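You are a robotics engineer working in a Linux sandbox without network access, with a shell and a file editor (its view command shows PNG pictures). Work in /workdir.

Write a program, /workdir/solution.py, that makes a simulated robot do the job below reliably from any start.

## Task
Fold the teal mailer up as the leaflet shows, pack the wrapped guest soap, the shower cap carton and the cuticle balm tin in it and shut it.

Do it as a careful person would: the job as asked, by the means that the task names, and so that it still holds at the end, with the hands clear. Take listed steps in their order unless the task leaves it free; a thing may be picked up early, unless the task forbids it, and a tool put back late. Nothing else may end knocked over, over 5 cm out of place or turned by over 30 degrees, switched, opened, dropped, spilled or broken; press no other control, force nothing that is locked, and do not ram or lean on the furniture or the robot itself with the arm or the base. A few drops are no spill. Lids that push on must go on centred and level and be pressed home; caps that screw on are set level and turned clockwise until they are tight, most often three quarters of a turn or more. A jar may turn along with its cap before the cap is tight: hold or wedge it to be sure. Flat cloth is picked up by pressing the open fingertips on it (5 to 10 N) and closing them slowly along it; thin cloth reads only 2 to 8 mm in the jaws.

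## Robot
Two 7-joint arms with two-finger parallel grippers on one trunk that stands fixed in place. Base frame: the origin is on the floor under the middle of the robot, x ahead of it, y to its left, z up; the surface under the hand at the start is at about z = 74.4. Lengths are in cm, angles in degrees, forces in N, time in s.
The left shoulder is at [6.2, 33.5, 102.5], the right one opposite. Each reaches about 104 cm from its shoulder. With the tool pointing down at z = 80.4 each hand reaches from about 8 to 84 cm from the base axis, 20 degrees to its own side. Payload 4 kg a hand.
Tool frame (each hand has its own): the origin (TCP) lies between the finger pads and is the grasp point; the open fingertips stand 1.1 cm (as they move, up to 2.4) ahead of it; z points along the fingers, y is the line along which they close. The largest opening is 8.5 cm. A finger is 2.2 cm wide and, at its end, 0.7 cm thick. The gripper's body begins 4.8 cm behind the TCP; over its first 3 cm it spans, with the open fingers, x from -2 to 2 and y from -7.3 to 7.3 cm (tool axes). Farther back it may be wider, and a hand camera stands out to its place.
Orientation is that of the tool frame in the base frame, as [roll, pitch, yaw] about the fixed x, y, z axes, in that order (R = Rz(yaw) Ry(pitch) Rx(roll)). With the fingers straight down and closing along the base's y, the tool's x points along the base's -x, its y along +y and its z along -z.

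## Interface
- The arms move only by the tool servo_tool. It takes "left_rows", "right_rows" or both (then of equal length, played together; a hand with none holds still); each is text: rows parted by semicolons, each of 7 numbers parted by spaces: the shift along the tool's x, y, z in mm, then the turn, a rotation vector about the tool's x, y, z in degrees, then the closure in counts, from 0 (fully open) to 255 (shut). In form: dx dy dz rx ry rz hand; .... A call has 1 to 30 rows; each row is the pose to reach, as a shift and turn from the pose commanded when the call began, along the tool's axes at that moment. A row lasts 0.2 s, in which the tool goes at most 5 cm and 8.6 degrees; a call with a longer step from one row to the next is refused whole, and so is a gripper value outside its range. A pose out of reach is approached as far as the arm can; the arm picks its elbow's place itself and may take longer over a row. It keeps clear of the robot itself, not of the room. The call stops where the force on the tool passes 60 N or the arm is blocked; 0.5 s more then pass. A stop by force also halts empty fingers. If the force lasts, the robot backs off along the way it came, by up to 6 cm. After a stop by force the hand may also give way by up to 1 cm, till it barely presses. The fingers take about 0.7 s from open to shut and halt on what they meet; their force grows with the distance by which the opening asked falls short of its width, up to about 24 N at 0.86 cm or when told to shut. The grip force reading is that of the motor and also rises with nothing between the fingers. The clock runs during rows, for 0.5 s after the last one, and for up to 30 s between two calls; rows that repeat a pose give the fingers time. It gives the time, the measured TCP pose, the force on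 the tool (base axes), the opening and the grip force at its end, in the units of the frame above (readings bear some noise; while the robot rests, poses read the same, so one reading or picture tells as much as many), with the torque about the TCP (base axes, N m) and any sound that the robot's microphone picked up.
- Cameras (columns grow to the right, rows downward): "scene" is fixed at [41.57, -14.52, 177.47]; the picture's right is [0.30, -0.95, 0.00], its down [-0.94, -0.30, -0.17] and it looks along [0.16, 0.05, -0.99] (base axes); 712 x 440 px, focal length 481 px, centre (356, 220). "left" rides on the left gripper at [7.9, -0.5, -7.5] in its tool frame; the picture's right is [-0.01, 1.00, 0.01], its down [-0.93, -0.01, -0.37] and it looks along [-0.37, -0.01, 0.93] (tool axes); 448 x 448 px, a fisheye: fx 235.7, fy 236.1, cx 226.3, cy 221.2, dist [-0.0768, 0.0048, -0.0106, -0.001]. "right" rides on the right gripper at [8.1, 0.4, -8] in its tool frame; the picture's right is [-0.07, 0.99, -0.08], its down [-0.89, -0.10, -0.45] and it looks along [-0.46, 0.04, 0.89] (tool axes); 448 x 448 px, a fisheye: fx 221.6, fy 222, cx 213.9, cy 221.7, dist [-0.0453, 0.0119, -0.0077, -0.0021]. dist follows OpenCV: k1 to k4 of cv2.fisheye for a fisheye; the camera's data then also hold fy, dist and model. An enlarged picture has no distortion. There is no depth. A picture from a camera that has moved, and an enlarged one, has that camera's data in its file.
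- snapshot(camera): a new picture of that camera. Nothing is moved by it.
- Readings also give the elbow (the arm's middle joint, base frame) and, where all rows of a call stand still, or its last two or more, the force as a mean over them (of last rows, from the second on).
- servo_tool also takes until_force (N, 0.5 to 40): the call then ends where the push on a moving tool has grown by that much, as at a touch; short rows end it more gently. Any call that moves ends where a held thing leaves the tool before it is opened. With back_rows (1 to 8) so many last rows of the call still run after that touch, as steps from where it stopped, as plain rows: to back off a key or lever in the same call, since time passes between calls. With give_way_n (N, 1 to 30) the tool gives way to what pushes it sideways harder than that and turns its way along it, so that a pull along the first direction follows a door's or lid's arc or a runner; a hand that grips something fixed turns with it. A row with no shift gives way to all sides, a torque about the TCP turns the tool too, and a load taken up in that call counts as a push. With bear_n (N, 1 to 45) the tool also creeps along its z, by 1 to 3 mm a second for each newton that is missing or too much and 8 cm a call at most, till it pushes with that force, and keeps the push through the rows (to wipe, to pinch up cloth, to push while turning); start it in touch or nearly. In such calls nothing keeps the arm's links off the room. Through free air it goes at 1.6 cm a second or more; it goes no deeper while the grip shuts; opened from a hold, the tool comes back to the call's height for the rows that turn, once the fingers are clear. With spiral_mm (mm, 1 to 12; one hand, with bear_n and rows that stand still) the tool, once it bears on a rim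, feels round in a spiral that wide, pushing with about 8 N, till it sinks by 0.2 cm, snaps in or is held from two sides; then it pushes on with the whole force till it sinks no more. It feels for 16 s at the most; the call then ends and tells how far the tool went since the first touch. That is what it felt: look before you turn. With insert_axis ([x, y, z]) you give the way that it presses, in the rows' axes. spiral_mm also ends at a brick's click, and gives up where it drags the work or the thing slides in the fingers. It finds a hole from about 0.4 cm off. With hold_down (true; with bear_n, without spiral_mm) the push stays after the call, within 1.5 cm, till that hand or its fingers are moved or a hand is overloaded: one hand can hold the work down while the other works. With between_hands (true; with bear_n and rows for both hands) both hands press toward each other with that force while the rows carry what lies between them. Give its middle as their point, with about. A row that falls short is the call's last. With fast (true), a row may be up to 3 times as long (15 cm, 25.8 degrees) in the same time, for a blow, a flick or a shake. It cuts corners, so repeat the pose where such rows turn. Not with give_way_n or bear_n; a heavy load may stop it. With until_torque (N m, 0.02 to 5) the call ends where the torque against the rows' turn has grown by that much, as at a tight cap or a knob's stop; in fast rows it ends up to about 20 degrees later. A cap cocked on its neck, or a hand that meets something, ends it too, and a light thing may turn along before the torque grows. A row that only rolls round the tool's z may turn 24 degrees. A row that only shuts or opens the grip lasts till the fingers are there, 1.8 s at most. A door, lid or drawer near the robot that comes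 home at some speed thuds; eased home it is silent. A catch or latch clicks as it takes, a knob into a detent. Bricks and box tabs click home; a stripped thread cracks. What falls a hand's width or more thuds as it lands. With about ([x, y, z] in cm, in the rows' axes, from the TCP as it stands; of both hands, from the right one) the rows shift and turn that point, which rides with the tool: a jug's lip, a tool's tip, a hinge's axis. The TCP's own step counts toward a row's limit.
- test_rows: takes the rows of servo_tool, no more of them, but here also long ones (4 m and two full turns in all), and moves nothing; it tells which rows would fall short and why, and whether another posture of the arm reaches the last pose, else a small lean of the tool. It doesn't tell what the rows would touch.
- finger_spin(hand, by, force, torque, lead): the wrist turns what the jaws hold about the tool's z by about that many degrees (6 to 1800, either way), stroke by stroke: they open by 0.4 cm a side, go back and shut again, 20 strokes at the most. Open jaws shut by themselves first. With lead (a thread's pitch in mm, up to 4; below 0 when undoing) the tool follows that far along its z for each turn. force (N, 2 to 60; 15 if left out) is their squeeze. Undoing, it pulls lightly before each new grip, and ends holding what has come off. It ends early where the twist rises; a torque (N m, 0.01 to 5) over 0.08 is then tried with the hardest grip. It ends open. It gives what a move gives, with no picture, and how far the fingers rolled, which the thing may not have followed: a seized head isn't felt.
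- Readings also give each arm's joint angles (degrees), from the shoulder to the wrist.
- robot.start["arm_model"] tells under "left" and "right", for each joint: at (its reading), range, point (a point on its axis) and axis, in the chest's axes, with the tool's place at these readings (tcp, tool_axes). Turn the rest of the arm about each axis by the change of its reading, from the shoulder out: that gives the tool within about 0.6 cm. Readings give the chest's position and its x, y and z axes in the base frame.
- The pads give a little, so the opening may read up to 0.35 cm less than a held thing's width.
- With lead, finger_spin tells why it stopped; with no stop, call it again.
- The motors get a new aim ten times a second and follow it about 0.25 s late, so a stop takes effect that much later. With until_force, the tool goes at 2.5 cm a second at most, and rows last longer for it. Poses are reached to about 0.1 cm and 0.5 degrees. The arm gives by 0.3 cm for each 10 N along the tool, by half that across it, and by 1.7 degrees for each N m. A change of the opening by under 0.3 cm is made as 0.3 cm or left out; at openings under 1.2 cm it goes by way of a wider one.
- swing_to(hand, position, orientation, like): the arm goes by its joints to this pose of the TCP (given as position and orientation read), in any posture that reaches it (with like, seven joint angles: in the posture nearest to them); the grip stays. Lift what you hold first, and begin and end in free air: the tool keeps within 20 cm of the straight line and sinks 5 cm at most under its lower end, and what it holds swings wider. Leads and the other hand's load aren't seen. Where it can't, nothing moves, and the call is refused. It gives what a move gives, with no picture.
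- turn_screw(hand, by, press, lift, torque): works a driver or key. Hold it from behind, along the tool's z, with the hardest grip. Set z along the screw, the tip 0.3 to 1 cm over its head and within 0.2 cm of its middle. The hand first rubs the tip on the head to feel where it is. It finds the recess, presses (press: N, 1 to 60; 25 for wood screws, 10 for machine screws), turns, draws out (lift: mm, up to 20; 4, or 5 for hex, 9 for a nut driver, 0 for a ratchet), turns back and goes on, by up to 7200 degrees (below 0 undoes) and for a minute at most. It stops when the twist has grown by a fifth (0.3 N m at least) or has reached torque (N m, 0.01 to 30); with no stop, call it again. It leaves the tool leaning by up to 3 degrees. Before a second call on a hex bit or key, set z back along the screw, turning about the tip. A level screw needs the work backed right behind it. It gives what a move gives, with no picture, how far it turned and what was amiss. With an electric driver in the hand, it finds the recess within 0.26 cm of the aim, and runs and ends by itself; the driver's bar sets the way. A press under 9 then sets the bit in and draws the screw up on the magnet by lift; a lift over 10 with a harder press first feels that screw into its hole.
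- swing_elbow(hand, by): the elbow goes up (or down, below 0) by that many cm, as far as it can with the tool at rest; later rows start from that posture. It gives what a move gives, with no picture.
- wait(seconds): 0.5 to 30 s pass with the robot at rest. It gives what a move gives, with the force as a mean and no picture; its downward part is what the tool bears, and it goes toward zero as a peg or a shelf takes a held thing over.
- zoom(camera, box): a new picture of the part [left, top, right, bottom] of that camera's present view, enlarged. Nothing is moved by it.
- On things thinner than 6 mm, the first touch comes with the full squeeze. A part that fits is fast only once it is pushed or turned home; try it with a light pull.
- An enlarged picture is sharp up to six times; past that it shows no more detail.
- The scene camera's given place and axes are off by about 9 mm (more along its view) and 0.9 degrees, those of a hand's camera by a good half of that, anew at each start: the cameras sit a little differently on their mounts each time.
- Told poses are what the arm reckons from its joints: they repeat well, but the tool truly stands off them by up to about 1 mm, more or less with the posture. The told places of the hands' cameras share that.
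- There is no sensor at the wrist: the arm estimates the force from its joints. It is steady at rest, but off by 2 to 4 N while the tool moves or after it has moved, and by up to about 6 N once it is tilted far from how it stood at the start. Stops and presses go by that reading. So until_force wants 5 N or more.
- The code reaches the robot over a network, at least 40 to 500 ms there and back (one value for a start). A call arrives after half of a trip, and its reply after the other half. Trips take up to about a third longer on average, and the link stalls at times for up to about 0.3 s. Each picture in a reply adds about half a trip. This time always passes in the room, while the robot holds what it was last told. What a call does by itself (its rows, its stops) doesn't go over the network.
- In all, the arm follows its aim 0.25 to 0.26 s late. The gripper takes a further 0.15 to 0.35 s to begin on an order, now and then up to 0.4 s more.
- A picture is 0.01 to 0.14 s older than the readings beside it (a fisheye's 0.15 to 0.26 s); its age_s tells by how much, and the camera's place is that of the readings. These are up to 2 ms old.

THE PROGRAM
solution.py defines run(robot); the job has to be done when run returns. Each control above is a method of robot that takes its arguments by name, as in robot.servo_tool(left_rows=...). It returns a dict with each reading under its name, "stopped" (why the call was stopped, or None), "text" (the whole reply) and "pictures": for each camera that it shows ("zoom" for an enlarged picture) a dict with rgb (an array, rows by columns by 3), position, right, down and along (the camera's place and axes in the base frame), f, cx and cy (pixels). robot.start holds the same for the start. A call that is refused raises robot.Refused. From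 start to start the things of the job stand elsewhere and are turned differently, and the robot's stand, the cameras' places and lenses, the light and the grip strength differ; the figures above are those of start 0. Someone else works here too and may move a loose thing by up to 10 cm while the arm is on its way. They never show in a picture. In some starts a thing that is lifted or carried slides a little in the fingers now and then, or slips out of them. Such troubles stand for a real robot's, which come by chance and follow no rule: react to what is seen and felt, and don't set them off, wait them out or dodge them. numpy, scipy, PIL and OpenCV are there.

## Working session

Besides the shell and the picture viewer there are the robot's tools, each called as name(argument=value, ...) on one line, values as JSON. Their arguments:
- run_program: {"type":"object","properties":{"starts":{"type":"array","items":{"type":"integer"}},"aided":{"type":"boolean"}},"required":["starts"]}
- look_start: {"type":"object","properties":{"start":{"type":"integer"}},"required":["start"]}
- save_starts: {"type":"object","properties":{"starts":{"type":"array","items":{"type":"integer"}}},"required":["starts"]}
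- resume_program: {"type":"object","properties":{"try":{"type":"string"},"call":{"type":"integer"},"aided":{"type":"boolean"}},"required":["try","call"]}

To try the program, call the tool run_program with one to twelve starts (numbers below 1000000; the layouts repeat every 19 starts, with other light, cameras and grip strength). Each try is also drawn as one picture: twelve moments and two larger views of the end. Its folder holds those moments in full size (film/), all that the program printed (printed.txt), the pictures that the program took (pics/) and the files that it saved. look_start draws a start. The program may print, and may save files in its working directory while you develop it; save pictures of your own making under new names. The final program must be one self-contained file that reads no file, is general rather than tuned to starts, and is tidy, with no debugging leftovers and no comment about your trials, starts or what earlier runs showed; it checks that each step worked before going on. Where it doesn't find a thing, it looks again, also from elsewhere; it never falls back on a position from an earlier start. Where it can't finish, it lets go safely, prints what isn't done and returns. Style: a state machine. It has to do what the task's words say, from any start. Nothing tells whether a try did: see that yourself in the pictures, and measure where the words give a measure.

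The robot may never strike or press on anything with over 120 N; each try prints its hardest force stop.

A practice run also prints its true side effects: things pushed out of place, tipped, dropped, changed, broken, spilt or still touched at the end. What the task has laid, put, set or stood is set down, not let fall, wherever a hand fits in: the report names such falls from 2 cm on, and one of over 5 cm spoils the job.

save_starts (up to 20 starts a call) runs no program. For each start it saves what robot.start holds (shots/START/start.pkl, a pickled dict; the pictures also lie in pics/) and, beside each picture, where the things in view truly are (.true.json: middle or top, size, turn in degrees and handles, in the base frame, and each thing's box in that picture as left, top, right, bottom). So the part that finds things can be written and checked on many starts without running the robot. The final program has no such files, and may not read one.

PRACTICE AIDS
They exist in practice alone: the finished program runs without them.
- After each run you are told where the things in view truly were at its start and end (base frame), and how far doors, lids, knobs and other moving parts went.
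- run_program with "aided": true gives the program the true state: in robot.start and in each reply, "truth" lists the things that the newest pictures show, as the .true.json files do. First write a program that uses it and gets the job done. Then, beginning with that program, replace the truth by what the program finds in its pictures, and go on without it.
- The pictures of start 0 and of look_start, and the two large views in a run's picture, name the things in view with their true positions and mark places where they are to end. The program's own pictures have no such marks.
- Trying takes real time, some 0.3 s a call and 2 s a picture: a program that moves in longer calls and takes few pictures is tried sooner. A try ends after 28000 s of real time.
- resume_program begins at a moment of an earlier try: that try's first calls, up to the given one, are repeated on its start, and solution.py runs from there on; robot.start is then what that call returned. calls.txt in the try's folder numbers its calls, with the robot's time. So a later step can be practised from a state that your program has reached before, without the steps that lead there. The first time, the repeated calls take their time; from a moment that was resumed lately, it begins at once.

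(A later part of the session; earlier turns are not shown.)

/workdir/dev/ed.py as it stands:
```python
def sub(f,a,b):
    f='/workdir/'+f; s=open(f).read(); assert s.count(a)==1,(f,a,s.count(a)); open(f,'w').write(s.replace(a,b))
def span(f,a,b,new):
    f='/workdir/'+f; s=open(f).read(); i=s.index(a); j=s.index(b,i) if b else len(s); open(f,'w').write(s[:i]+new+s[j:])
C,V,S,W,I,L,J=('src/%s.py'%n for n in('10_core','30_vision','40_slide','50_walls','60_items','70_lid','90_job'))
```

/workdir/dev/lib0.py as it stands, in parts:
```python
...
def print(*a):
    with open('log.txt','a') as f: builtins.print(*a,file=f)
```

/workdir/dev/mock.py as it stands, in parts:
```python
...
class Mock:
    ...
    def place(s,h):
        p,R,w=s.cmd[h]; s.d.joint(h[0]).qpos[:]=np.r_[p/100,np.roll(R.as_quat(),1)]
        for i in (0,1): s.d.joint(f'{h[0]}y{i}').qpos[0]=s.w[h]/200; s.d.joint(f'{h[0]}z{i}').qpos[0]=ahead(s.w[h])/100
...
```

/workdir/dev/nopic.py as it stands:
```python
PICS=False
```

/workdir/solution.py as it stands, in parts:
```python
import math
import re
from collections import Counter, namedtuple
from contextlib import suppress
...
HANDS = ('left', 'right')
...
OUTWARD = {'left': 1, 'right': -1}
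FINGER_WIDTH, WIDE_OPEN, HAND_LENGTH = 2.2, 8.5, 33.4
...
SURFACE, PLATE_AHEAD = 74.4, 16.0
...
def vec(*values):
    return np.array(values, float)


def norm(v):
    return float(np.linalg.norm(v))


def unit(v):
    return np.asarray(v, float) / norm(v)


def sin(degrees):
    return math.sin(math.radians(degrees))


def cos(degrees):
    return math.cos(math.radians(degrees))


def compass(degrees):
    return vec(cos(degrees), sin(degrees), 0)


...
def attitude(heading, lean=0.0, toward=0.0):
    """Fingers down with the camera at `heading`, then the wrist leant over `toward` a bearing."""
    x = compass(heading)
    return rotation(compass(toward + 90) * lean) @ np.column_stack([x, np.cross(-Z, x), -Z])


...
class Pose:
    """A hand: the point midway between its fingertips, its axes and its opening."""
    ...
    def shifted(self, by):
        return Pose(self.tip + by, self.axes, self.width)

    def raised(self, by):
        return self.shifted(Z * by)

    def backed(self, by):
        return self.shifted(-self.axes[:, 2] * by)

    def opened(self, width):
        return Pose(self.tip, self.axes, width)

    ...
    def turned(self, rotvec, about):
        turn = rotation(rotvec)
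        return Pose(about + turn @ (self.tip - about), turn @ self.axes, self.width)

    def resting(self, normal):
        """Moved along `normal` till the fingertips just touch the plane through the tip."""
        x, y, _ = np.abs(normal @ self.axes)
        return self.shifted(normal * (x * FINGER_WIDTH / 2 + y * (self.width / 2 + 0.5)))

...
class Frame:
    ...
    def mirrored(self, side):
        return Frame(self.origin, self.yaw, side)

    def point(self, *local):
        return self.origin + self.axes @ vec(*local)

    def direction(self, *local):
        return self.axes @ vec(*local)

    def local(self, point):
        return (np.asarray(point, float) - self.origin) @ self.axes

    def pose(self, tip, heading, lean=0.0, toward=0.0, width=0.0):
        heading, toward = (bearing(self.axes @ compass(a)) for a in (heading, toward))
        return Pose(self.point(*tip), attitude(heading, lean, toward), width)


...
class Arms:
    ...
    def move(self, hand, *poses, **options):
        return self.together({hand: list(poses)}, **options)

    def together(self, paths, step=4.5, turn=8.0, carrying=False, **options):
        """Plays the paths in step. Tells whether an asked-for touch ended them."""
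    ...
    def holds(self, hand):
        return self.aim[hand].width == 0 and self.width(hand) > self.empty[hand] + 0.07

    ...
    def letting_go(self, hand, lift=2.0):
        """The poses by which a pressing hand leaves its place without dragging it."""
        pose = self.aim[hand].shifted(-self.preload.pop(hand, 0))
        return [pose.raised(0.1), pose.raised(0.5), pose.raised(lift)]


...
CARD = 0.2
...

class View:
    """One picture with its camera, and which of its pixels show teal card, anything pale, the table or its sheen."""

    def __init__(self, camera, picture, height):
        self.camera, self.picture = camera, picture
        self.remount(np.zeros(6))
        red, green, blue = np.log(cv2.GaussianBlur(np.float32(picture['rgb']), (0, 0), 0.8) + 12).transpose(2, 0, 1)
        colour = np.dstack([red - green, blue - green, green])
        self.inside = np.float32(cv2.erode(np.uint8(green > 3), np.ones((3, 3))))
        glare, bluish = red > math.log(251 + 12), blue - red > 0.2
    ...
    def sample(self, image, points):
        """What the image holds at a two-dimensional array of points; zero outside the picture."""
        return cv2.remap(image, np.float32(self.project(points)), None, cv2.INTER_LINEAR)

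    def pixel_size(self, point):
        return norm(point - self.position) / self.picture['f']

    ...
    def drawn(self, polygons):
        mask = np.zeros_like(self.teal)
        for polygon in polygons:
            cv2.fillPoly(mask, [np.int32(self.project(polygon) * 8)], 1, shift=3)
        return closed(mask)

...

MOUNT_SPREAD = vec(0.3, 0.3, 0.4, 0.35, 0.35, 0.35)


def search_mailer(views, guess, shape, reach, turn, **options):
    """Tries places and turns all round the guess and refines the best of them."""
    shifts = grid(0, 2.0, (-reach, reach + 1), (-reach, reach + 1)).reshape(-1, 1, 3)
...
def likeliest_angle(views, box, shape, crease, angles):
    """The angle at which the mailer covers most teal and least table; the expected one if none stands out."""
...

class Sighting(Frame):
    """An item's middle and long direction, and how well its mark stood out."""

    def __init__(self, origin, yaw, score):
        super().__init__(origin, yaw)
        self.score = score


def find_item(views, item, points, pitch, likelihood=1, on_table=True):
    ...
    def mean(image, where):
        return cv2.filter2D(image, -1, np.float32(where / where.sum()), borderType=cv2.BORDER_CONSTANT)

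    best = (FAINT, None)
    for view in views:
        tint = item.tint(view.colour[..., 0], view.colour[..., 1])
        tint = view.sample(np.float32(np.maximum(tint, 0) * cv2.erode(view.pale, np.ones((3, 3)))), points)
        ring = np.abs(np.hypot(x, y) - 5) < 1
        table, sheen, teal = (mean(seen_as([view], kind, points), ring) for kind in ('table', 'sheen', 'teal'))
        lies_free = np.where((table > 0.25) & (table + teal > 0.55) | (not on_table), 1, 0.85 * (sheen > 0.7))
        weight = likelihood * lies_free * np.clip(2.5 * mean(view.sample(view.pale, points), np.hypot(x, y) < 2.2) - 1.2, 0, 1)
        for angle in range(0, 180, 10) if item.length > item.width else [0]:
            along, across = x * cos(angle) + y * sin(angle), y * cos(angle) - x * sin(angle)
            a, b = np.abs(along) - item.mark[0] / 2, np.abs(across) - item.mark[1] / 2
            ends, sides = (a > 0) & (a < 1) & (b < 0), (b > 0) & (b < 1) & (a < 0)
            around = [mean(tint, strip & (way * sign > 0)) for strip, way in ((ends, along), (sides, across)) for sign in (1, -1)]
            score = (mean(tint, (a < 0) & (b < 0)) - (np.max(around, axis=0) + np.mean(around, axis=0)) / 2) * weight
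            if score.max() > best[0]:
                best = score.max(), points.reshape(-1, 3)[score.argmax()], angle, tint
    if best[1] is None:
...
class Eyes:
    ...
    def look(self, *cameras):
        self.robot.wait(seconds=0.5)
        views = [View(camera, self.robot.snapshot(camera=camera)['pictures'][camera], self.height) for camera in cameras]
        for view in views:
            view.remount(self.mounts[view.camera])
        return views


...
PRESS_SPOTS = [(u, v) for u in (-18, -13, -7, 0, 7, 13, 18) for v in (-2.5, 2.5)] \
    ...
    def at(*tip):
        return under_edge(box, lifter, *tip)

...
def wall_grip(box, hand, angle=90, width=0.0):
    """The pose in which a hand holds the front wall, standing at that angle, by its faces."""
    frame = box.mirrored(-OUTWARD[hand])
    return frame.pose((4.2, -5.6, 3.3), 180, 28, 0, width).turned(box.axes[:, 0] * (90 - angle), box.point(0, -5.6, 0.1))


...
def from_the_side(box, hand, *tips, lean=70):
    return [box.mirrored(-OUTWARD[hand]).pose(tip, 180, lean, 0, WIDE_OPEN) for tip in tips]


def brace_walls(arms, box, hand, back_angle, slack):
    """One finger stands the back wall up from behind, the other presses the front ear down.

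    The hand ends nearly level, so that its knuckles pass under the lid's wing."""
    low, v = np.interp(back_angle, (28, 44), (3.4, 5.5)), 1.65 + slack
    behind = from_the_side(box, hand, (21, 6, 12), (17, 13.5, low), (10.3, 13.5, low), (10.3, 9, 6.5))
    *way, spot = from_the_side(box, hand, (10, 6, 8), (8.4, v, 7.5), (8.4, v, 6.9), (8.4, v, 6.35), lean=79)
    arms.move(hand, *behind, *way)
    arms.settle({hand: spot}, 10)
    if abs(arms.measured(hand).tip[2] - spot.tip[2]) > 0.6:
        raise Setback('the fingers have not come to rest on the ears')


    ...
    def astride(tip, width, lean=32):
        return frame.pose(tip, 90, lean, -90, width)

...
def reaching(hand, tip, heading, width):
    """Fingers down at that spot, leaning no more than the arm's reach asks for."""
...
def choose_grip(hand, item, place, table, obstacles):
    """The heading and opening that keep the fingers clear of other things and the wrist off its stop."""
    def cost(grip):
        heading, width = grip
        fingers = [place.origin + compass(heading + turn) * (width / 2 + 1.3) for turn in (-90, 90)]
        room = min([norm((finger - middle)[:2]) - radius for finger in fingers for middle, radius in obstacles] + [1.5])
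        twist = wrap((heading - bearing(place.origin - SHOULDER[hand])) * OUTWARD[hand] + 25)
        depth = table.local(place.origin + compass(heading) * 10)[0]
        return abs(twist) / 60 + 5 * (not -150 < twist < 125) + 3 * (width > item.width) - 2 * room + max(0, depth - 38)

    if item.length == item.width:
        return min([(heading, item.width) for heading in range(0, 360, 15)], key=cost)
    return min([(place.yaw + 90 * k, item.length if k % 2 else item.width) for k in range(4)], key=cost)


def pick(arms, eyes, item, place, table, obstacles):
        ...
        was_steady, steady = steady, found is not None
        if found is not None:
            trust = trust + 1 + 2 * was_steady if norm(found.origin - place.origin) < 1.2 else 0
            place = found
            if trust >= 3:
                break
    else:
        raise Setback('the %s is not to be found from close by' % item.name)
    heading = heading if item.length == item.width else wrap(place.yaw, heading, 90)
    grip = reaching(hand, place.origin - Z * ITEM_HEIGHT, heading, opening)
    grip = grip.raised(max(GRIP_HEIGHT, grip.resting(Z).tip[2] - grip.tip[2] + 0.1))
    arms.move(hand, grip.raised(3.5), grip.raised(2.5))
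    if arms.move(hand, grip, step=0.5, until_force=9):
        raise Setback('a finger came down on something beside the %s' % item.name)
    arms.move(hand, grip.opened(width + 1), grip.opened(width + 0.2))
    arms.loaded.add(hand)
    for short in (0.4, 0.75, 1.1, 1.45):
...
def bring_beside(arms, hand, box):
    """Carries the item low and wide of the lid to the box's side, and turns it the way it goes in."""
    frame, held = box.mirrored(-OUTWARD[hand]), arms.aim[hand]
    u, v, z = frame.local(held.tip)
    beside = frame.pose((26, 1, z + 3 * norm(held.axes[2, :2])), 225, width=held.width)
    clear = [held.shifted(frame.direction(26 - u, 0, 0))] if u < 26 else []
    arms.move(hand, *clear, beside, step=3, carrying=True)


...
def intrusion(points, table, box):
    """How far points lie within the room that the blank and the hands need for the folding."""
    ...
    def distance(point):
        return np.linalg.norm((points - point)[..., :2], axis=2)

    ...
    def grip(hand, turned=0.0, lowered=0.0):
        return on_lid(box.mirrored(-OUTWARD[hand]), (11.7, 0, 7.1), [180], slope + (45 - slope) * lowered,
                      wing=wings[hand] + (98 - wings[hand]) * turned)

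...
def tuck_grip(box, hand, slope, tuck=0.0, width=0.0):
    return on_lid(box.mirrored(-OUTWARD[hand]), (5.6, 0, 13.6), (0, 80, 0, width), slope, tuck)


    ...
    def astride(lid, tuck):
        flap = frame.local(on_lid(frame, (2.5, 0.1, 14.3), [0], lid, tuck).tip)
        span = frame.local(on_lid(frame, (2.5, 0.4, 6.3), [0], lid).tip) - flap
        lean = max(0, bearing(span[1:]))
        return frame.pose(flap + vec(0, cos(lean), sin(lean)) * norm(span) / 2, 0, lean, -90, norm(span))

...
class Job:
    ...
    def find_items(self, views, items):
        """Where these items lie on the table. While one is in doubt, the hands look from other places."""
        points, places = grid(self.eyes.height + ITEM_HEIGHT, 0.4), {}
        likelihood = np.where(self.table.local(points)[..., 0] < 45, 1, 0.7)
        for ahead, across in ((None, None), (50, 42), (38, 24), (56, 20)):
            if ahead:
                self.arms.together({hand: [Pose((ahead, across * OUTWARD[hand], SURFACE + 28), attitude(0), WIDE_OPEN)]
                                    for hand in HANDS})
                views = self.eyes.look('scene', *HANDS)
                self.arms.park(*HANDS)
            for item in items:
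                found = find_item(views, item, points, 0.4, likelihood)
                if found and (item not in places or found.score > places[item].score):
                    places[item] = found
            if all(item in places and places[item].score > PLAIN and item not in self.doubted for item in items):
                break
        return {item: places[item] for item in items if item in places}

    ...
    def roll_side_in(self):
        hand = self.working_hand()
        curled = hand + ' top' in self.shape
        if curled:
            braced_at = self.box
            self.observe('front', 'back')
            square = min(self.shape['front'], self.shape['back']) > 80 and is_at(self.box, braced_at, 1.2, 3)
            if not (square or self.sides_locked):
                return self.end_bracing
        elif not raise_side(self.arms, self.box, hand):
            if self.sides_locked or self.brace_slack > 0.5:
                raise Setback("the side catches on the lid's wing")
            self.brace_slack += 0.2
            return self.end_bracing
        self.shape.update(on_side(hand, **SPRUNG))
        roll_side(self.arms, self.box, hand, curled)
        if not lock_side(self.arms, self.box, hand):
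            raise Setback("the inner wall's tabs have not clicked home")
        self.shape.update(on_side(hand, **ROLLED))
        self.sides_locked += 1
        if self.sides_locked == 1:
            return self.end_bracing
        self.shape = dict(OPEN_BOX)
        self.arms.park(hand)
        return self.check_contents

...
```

```bash
cd /workdir && dev/BR 061; grep -h '^shut' runs/061*/log.txt | grep -o 'wra.*'; dev/B; awk 'length>120' solution.py | wc -l; awk 'length>120{print length}' solution.py | sort -n | tr '\n' ' '; python3 -m pyflakes solution.py 2>&1 | head; wc -l solution.py
```

```text
t84 u z7. F-1,2,3 fw=89 lfe=89 rfe=87 rlw=1 |h z6.4 F0,3,11 fw=90 lfe=89 rfe=87 rlw=1 M-0.2,-0.1/0 |True F2,2,1 lfe=89 rfe=86 rlw=1 |u z7. F1,2,3 fw=90 lfe=89 rfe=87 rlw=1 |h z6.4 F0,2,11 fw=90 lfe=89 rfe=87 rlw=1 M-0.1,0./0 |False F3,2,0 lfe=89 rfe=86 rlw=1 seat 5
t85 u z6.9 F2,2,2 fw=90 lfe=87 rfe=88 rlw=2 |h z6.5 F3,2,12 fw=90 lfe=87 rfe=88 rlw=1 M-0.3,-0.2/0 |True F2,-2,-1 lfe=89 rfe=88 rlw=1 |u z6.9 F2,3,3 fw=90 lfe=87 rfe=86 rlw=2 |h z6.5 F2,4,11 fw=90 lfe=87 rfe=86 rlw=2 M-0.6,-0.1/0 |False F2,-1,0 lfe=90 rfe=85 rlw=2 seat 9
wra[ 5.7 -0.1 1.1] 1 sho[-6.1 -0.5 1.1] 2 cut[-0.4 -0.5 1.1] -61
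wra[ 5.7 -0.6 1.1] -2 sho[-5.9 -0.4 1.1] 3 cut[-0.2 -0.5 1.1] 0
20
121 121 121 121 121 121 122 122 123 124 125 125 125 125 127 128 128 130 133 137 
python3.13: No module named pyflakes
1565 solution.py
```

```bash
cd /workdir && sed -n '/^rolled/,/^side/p' runs/061_start85/log.txt | dev/C 170 | head -15; echo; for r in runs/05[5789]_* runs/06*; do awk '/^seated/{n++} /^side/{printf "%d,", n; n=0}' $r/log.txt; echo -n ' '; done; echo; awk 'length>120{print FILENAME": "$0}' src/*.py | grep -v '#D$' | cut -c5-
```

```text
rolled #244 |l[ 8.8 -0.5 3.8] F[ 1 -1 7] w1.73 |r[-8.4 1.9 6. ] F[-1 2 3] w8.48 |M[-0.2 -0.8 0.1] -4 0 bw=79 liw=106 lwt=52 rfe=86 rlw=2 row=5
closed #246 |l[9.2 1.3 1.2] F[ 1 -4 1] w0.80 |r[-8.4 1.9 6. ] F[-2 4 3] w8.48 |M[-0.2 -0. 0.2] -5 0 bw=81 liw=126 lwt=54 rfe=81 rlw=2 row=5
seated #248 |l[9.3 2. 1.7] F[ 3 -6 7] w0.77 |r[-8.5 2.1 6.6] F[-2 3 -1] w8.50 |M[-0.2 0.9 0.6] -4 5 bw=82 liw=124 lwt=55 rfe=80 row=5
seated #249 |l[9.3 2. 1.6] F[ 3 -6 9] w0.77 |r[-8.5 2.1 6.6] F[-2 3 -1] w8.50 |M[-0.2 0.9 0.6] -4 5 bw=82 liw=125 lwt=55 rfe=79 row=5
seated #250 |l[9.2 2. 1.6] F[ 4 -7 15] w0.80 |r[-8.5 2.1 6.6] F[-2 4 -1] w8.50 |M[-0.2 0.9 0.6] -4 4 bw=82 liw=124 lwt=56 rfe=79 row=5
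seated #251 |l[9.2 2. 1.5] F[ 5 -7 20] w0.80 |r[-8.4 2. 6.6] F[-2 2 -1] w8.50 |M[-0.2 0.9 0.5] -4 4 bw=84 liw=123 lwt=57 rfe=79 row=5
seated #252 |l[9.2 2.1 1.4] F[ 5 -6 21] w0.80 |r[-8.4 2. 6.7] F[-2 2 0] w8.48 |M[-0.2 1. 0.5] -3 3 bw=86 liw=122 lwt=58 rfe=79 row=5
seated #253 |l[9.3 2.1 1.4] F[ 5 -5 26] w0.80 |r[-8.4 2. 6.7] F[-1 2 0] w8.48 |M[-0.2 1. 0.5] -3 3 bw=86 liw=117 lwt=63 rfe=79 row=5
seated #254 |l[9.2 2.1 1.4] F[ 6 -6 30] w0.77 |r[-8.4 2. 6.7] F[-2 2 0] w8.48 |M[-0.2 1. 0.4] -3 3 bw=86 liw=117 lwt=63 rfe=79 row=5
seated #255 |l[9.2 2.1 1.3] F[ 7 -7 35] w0.77 |r[-8.4 2. 6.7] F[-2 2 0] w8.50 |M[-0.2 0.9 0.4] -4 3 bw=86 liw=117 lwt=63 rfe=79 row=5
! stopped in row 2 (left hand): the held thing left the tool
! heard: click, click
seated #257 |l[9. 2.6 1.2] F[ 5 -2 36] w0.80 |r[-8.4 2. 6.7] F[-2 1 0] w8.48 |M[-0.4 1. 0.2] -4 0 rfe=77 rlw=3 row=5
side #258 |l[22. -3.1 11.9] F[ 1 -2 -1] w3.55 |r[-8.4 1.9 6.2] F[-3 4 6] w8.48 |M[-0.1 0.5 0.1] -3 0 rfe=75 row=5
rolled #284 |l[-4. -5.6 3.3] F[-5 -1 4] w0.19 |r[ 9. -0.3 3.9] F[2 0 7] w1.57 |M[ 0. -0. 0.1] 0 0 riw=55 rwt=104

1,1, 1,1, 6,2, 3,1, 3,1, 3,1, 6,1, 2,2, 5,1, 5, 5,1, 2,1, 3,2, 1,1, 4,1, 1,1, 1,2, 1,1, 4,1, 1,1, 4,1, 4,2, 2,1, 4,3, 1,2, 5,1, 1,1, 1,1, 4,1, 1,1, 1,2, 2,0, 3,3, 1,1, 0, 1,1, 4,1, 4,1, 7,1, 2,1, 4,1, 5,2, 1,1, 5,2, 5,1, 1,1, 5,2, 6,1, 3,1, 6,1, 5,1, 5,1, 9,2, 
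30_vision.py:         area = sum(np.sum(view.drawn(polygons) * (view.teal * 1.1 - view.table - 0.1)) * view.pixel_size(box.origin) ** 2
30_vision.py:         weight = likelihood * lies_free * np.clip(2.5 * mean(view.sample(view.pale, points), np.hypot(x, y) < 2.2) - 1.2, 0, 1)
30_vision.py:             around = [mean(tint, strip & (way * sign > 0)) for strip, way in ((ends, along), (sides, across)) for sign in (1, -1)]
30_vision.py:         views = [View(camera, self.robot.snapshot(camera=camera)['pictures'][camera], self.height) for camera in cameras]
50_walls.py:         return at(7.2, -5.6 - 4.3 * cos(angle), 0.1 + 4.3 * sin(angle)).resting(frame.direction(0, -sin(angle), -cos(angle)))
50_walls.py:     return frame.pose((4.2, -5.6, 3.3), 180, 28, 0, width).turned(box.axes[:, 0] * (90 - angle), box.point(0, -5.6, 0.1))
50_walls.py:     spot = vec(9.58, -0.5, 0.1) + sum(length * vec(cos(a), 0, sin(a)) for length, a in ((5.8, outer), (0.49, outer + top), (2.9, inner)))
50_walls.py:     """The hand nudges the front ear out of the way. The holder tips the box, and the hand bends the side up from below."""
50_walls.py:     arms.move(hand, *arms.letting_go(hand), *from_the_side(box, hand, (10.5, 4, 11), (10.5, 9, 11), (10.5, 11.3, 11)), step=2.5)
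60_items.py:         over = place.origin + (Z * 2.5 - compass(heading) * 4 if steady else Z * (9 + attempt) - compass(heading + 50 * attempt) * 6)
60_items.py:         breadth = item.width if item.length == item.width else item.length * abs(cos(turn)) + item.width * abs(sin(turn))
60_items.py:     cost = distance(place.origin) + 5 * np.maximum(8 - room, 0) + 8 * intrusion(points - Y * 1.5 * OUTWARD[hand], table, box)
70_lid.py:     arms.together({hand: [grip(hand).opened(5).backed(9), grip(hand).opened(5), grip(hand).opened(2.5), *[grip(hand)] * 4]
70_lid.py:     arms.move(hand, tuck_grip(box, hand, 44, 75), tuck_grip(box, hand, 46, 60), free.opened(0), *[free] * 4, free.backed(6))
70_lid.py:     arms.move(hand, astride(46, 44).shifted(frame.direction(12, 0, 5)), astride(46, 44).raised(4), astride(46, 44).raised(1))
90_job.py:         return [hand for hand in HANDS if hand != self.holder or not (self.arms.holds(hand) or hand in self.arms.preload)]
90_job.py:             arms.together({hand: [Pose((x, y + across * OUTWARD[hand], SURFACE + 27), attitude(heading * OUTWARD[hand]))]
90_job.py:         spot = min((box.point(u, v, CARD) for u, v in PRESS_SPOTS if abs(u) < 8), key=lambda p: norm(p - table.point(17, y, 0)))
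90_job.py:         if likeliest_angle(self.eyes.look('scene', *HANDS), self.box, {**self.shape, 'back': 90}, 'back', (20, 45, 90)) < 90:
90_job.py:         wings = {hand: likeliest_angle(views, self.box, self.shape, hand + ' wing', range(0, 101, 25)) for hand in HANDS}
```

```bash
cd /workdir/dev && python3 - <<'E'
from ed import *
sub(W,"1.65 + slack","1.55 + slack")
sub(J,"self.brace_slack > 0.5","self.brace_slack > 0.4")
sub(J,"self.brace_slack += 0.2","self.brace_slack += 0.15")
sub(C,"import math\nimport re\n",'''"""Folds the teal mailer up, packs the soap, the shower cap carton and the balm tin in it, and shuts it.

The mailer is followed by fitting a model of its panels and creases to the pictures; the items are found by
their coloured marks. The class Job, at the end, is the state machine. Lengths are in cm, angles in degrees.
"""

import math
import re
''')
sub(V,"""        area = sum(np.sum(view.drawn(polygons) * (view.teal * 1.1 - view.table - 0.1)) * view.pixel_size(box.origin) ** 2
                   for view in views)
""","""        area = sum(np.sum(view.drawn(polygons) * (view.teal * 1.1 - view.table - 0.1))
                   * view.pixel_size(box.origin) ** 2 for view in views)
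""")
sub(V,"""        weight = likelihood * lies_free * np.clip(2.5 * mean(view.sample(view.pale, points), np.hypot(x, y) < 2.2) - 1.2, 0, 1)
""","""        pale = mean(view.sample(view.pale, points), np.hypot(x, y) < 2.2)
        weight = likelihood * lies_free * np.clip(2.5 * pale - 1.2, 0, 1)
""")
sub(V,"""(way * sign > 0)) for strip, way in ((ends, along), (sides, across)) for sign in (1, -1)]
""","""(way * sign > 0))
                      for strip, way in ((ends, along), (sides, across)) for sign in (1, -1)]
""")
sub(V,"""['pictures'][camera], self.height) for camera in cameras]
""","""['pictures'][camera], self.height)
                 for camera in cameras]
""")
sub(V,"""MOUNT_SPREAD = vec(0.3, 0.3, 0.4, 0.35, 0.35, 0.35)


""","")
sub(V,"""class View:
""","""MOUNT_SPREAD = vec(0.3, 0.3, 0.4, 0.35, 0.35, 0.35)


class View:
""")
sub(W,"""        return at(7.2, -5.6 - 4.3 * cos(angle), 0.1 + 4.3 * sin(angle)).resting(frame.direction(0, -sin(angle), -cos(angle)))
""","""        outside = frame.direction(0, -sin(angle), -cos(angle))
        return at(7.2, -5.6 - 4.3 * cos(angle), 0.1 + 4.3 * sin(angle)).resting(outside)
""")
sub(W,"""    frame = box.mirrored(-OUTWARD[hand])
    return frame.pose((4.2, -5.6, 3.3), 180, 28, 0, width).turned(box.axes[:, 0] * (90 - angle), box.point(0, -5.6, 0.1))
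""","""    upright = box.mirrored(-OUTWARD[hand]).pose((4.2, -5.6, 3.3), 180, 28, 0, width)
    return upright.turned(box.axes[:, 0] * (90 - angle), box.point(0, -5.6, 0.1))
""")
sub(W,"""    spot = vec(9.58, -0.5, 0.1) + sum(length * vec(cos(a), 0, sin(a)) for length, a in ((5.8, outer), (0.49, outer + top), (2.9, inner)))
""","""    panels = (5.8, outer), (0.49, outer + top), (2.9, inner)
    spot = vec(9.58, -0.5, 0.1) + sum(length * vec(cos(angle), 0, sin(angle)) for length, angle in panels)
""")
sub(W,"The hand nudges the front ear out of the way. The holder tips the box, and the hand bends the side up from below.",
      "The hand nudges the front ear in. The holder tips the box, and the hand bends the side up from below.")
sub(W,"""    arms.move(hand, *arms.letting_go(hand), *from_the_side(box, hand, (10.5, 4, 11), (10.5, 9, 11), (10.5, 11.3, 11)), step=2.5)
""","""    tipping = from_the_side(box, hand, (10.5, 4, 11), (10.5, 9, 11), (10.5, 11.3, 11))
    arms.move(hand, *arms.letting_go(hand), *tipping, step=2.5)
""")
sub(I,"""        over = place.origin + (Z * 2.5 - compass(heading) * 4 if steady else Z * (9 + attempt) - compass(heading + 50 * attempt) * 6)
        arms.move(hand, reaching(hand, over, heading, WIDE_OPEN))
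""","""        near, far = Z * 2.5 - compass(heading) * 4, Z * (9 + attempt) - compass(heading + 50 * attempt) * 6
        arms.move(hand, reaching(hand, place.origin + (near if steady else far), heading, WIDE_OPEN))
""")
sub(I,"""        breadth = item.width if item.length == item.width else item.length * abs(cos(turn)) + item.width * abs(sin(turn))
""","""        breadth = item.width if is_round(item) else item.length * abs(cos(turn)) + item.width * abs(sin(turn))
""")
sub(I,"    if item.length == item.width:\n","    if is_round(item):\n")
sub(I,"heading if item.length == item.width else","heading if is_round(item) else")
sub(V,"for angle in range(0, 180, 10) if item.length > item.width else [0]:","for angle in [0] if is_round(item) else range(0, 180, 10):")
sub(V,"""class Sighting(Frame):
""","""def is_round(item):
    return item.length == item.width


class Sighting(Frame):
""")
sub(I,"""    cost = distance(place.origin) + 5 * np.maximum(8 - room, 0) + 8 * intrusion(points - Y * 1.5 * OUTWARD[hand], table, box)
""","""    in_the_way = intrusion(points - Y * 1.5 * OUTWARD[hand], table, box)
    cost = distance(place.origin) + 5 * np.maximum(8 - room, 0) + 8 * in_the_way
""")
sub(L,"""grip(hand).opened(2.5), *[grip(hand)] * 4]
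                   for hand in HANDS})
""","""grip(hand).opened(2.5),
                          *[grip(hand)] * 4] for hand in HANDS})
""")
sub(L,"""tuck_grip(box, hand, 46, 60), free.opened(0), *[free] * 4, free.backed(6))
""","""tuck_grip(box, hand, 46, 60),
              free.opened(0), *[free] * 4, free.backed(6))
""")
sub(L,"""    arms.move(hand, astride(46, 44).shifted(frame.direction(12, 0, 5)), astride(46, 44).raised(4), astride(46, 44).raised(1))
""","""    start = astride(46, 44)
    arms.move(hand, start.shifted(frame.direction(12, 0, 5)), start.raised(4), start.raised(1))
""")
sub(J,"""        return [hand for hand in HANDS if hand != self.holder or not (self.arms.holds(hand) or hand in self.arms.preload)]
""","""        return [hand for hand in HANDS
                if hand != self.holder or not (self.arms.holds(hand) or hand in self.arms.preload)]
""")
sub(J,"""            arms.together({hand: [Pose((x, y + across * OUTWARD[hand], SURFACE + 27), attitude(heading * OUTWARD[hand]))]
                           for hand in HANDS})
""","""            arms.together({hand: [Pose((x, y + across * side, SURFACE + 27), attitude(heading * side))]
                           for hand, side in OUTWARD.items()})
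""")
sub(J,"""        spot = min((box.point(u, v, CARD) for u, v in PRESS_SPOTS if abs(u) < 8), key=lambda p: norm(p - table.point(17, y, 0)))
""","""        spot = min((box.point(u, v, CARD) for u, v in PRESS_SPOTS if abs(u) < 8),
                   key=lambda point: norm(point - table.point(17, y, 0)))
""")
sub(J,"""        if likeliest_angle(self.eyes.look('scene', *HANDS), self.box, {**self.shape, 'back': 90}, 'back', (20, 45, 90)) < 90:
""","""        views = self.eyes.look('scene', *HANDS)
        if likeliest_angle(views, self.box, {**self.shape, 'back': 90}, 'back', (20, 45, 90)) < 90:
""")
sub(J,"""hand + ' wing', range(0, 101, 25)) for hand in HANDS}
""","""hand + ' wing', range(0, 101, 25))
                 for hand in HANDS}
""")
E
cd /workdir; dev/M nopic.py "layout=17,muc=.27,quiet=2" 2>&1 | grep -v "WARN" | cut -c1-220 | tail -8; dev/B; awk 'length>120' solution.py | wc -l; grep -n -i 'dbg\|log(\|truth\|JOB\b\|open(\|pickle\|sys\.' solution.py | cut -c1-140; python3 - <<'E'
import ast,re,builtins
s=open('/workdir/solution.py').read(); t=ast.parse(s)
defs={n.name for n in ast.walk(t) if isinstance(n,(ast.FunctionDef,ast.ClassDef))}|{n.id for n in ast.walk(t) if isinstance(n,ast.Name) and isinstance(n.ctx,ast.Store)}|{(a.asname or a.name) for n in ast.walk(t) if isinstance(n,(ast.Import,ast.ImportFrom)) for a in n.names}|{n.arg for n in ast.walk(t) if isinstance(n,ast.arg)}
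print('once:',[d for d in defs if len(re.findall(r'\b%s\b'%d,s))==1])
print('undefined:',{n.id for n in ast.walk(t) if isinstance(n,ast.Name)}-defs-set(dir(builtins)))
for f in ast.walk(t):
    if isinstance(f,ast.FunctionDef):
        st={n.id for n in ast.walk(f) if isinstance(n,ast.Name) and isinstance(n.ctx,ast.Store)}|{a.arg for a in f.args.args}
        ld={n.id for n in ast.walk(f) if isinstance(n,ast.Name) and isinstance(n.ctx,ast.Load)}
        if st-ld-{'_','self'}: print(f.name,st-ld-{'_','self'})
E
grep -n '#' solution.py | grep -v -- '-----' | cut -c1-150
```

```text
aside shower cap carton [ 61.  -45.   74.8] 
aside wrapped guest soap [ 65.  -34.   74.8] 
aside wrapped guest soap [ 41.  -50.   74.8] 
shut #461 t=574 |M[0.1 0.2 0.1] 0 0 bw=86 fw=84 lbe=90 lfe=90 liw=92 llw=88 low=91 lwt=89 l=95 rbe=89 rfe=90 riw=92 rlw=87 row=90 rwt=89 tf=84 wra[ 3.4 -1.1 1.1] -2 sho[-6. -0.9 1.1] -6 cut[-1.3 -1.2 1. ] 79 
shut_lid: the lid has not stayed shut
SETBACK the lid has not stayed shut #472 t=584  
shut #485 t=606 |M[ 0.1 -0.4 0.1] -0 0 bw=87 fw=84 lbe=90 lfe=90 liw=92 llw=88 low=91 lwt=89 l=95 rbe=89 rfe=89 riw=92 rlw=87 row=90 rwt=89 tf=84 wra[ 3.3 -1.6 1.1] -2 sho[-6.1 -1.4 1.1] -6 cut[-1.4 -1.7 1. ] 78 
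The mailer is folded, packed and shut.
0
4:their coloured marks. The class Job, at the end, is the state machine. Lengths are in cm, angles in degrees.
192:    def held_open(self, hand):
379:        red, green, blue = np.log(cv2.GaussianBlur(np.float32(picture['rgb']), (0, 0), 0.8) + 12).transpose(2, 0, 1)
382:        glare, bluish = red > math.log(251 + 12), blue - red > 0.2
966:        if arms.held_open(hand) > 0.17:
974:    return hand in arms.loaded and (arms.held_open(hand) > 0.1 or arms.squeeze(hand) > 5)
1168:class Job:
1587:    job = Job(robot)
1588:    job.run()
once: ['unit']
undefined: {'setback'}
bring_beside {'v'}
307:# Its frame: u to the right, v toward the lid, z up from the table, from the middle of its base.
308:# A shape gives the angle of each crease, by the name of the panel that the crease carries.
904:ROW, ROW_END = -0.5, 7.65  # The items lie in a row across the box that ends short of where the wings go.
1202:    # What the states share
1327:    # The states
1517:        if abs(u) < 24 and abs(v) < 17 and abs(away - self.pack_across) > 3:  # The box leaves the hand no room.
1523:        if breadth > item.width + 1 and self.shifted[item] < 4:  # Held by its ends: it is set down and taken anew.
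```

```bash
cd /workdir/dev && python3 - <<'E'
from ed import *
sub(C,"""def unit(v):
    return np.asarray(v, float) / norm(v)


""","")
sub(I,"    u, v, z = frame.local(held.tip)","    u, _, z = frame.local(held.tip)")
E
cd /workdir && dev/B && cp solution.py dev/final_062.py && md5sum solution.py
```

```text
a9050ad603cc050474fe179ef86e74c4  solution.py
```

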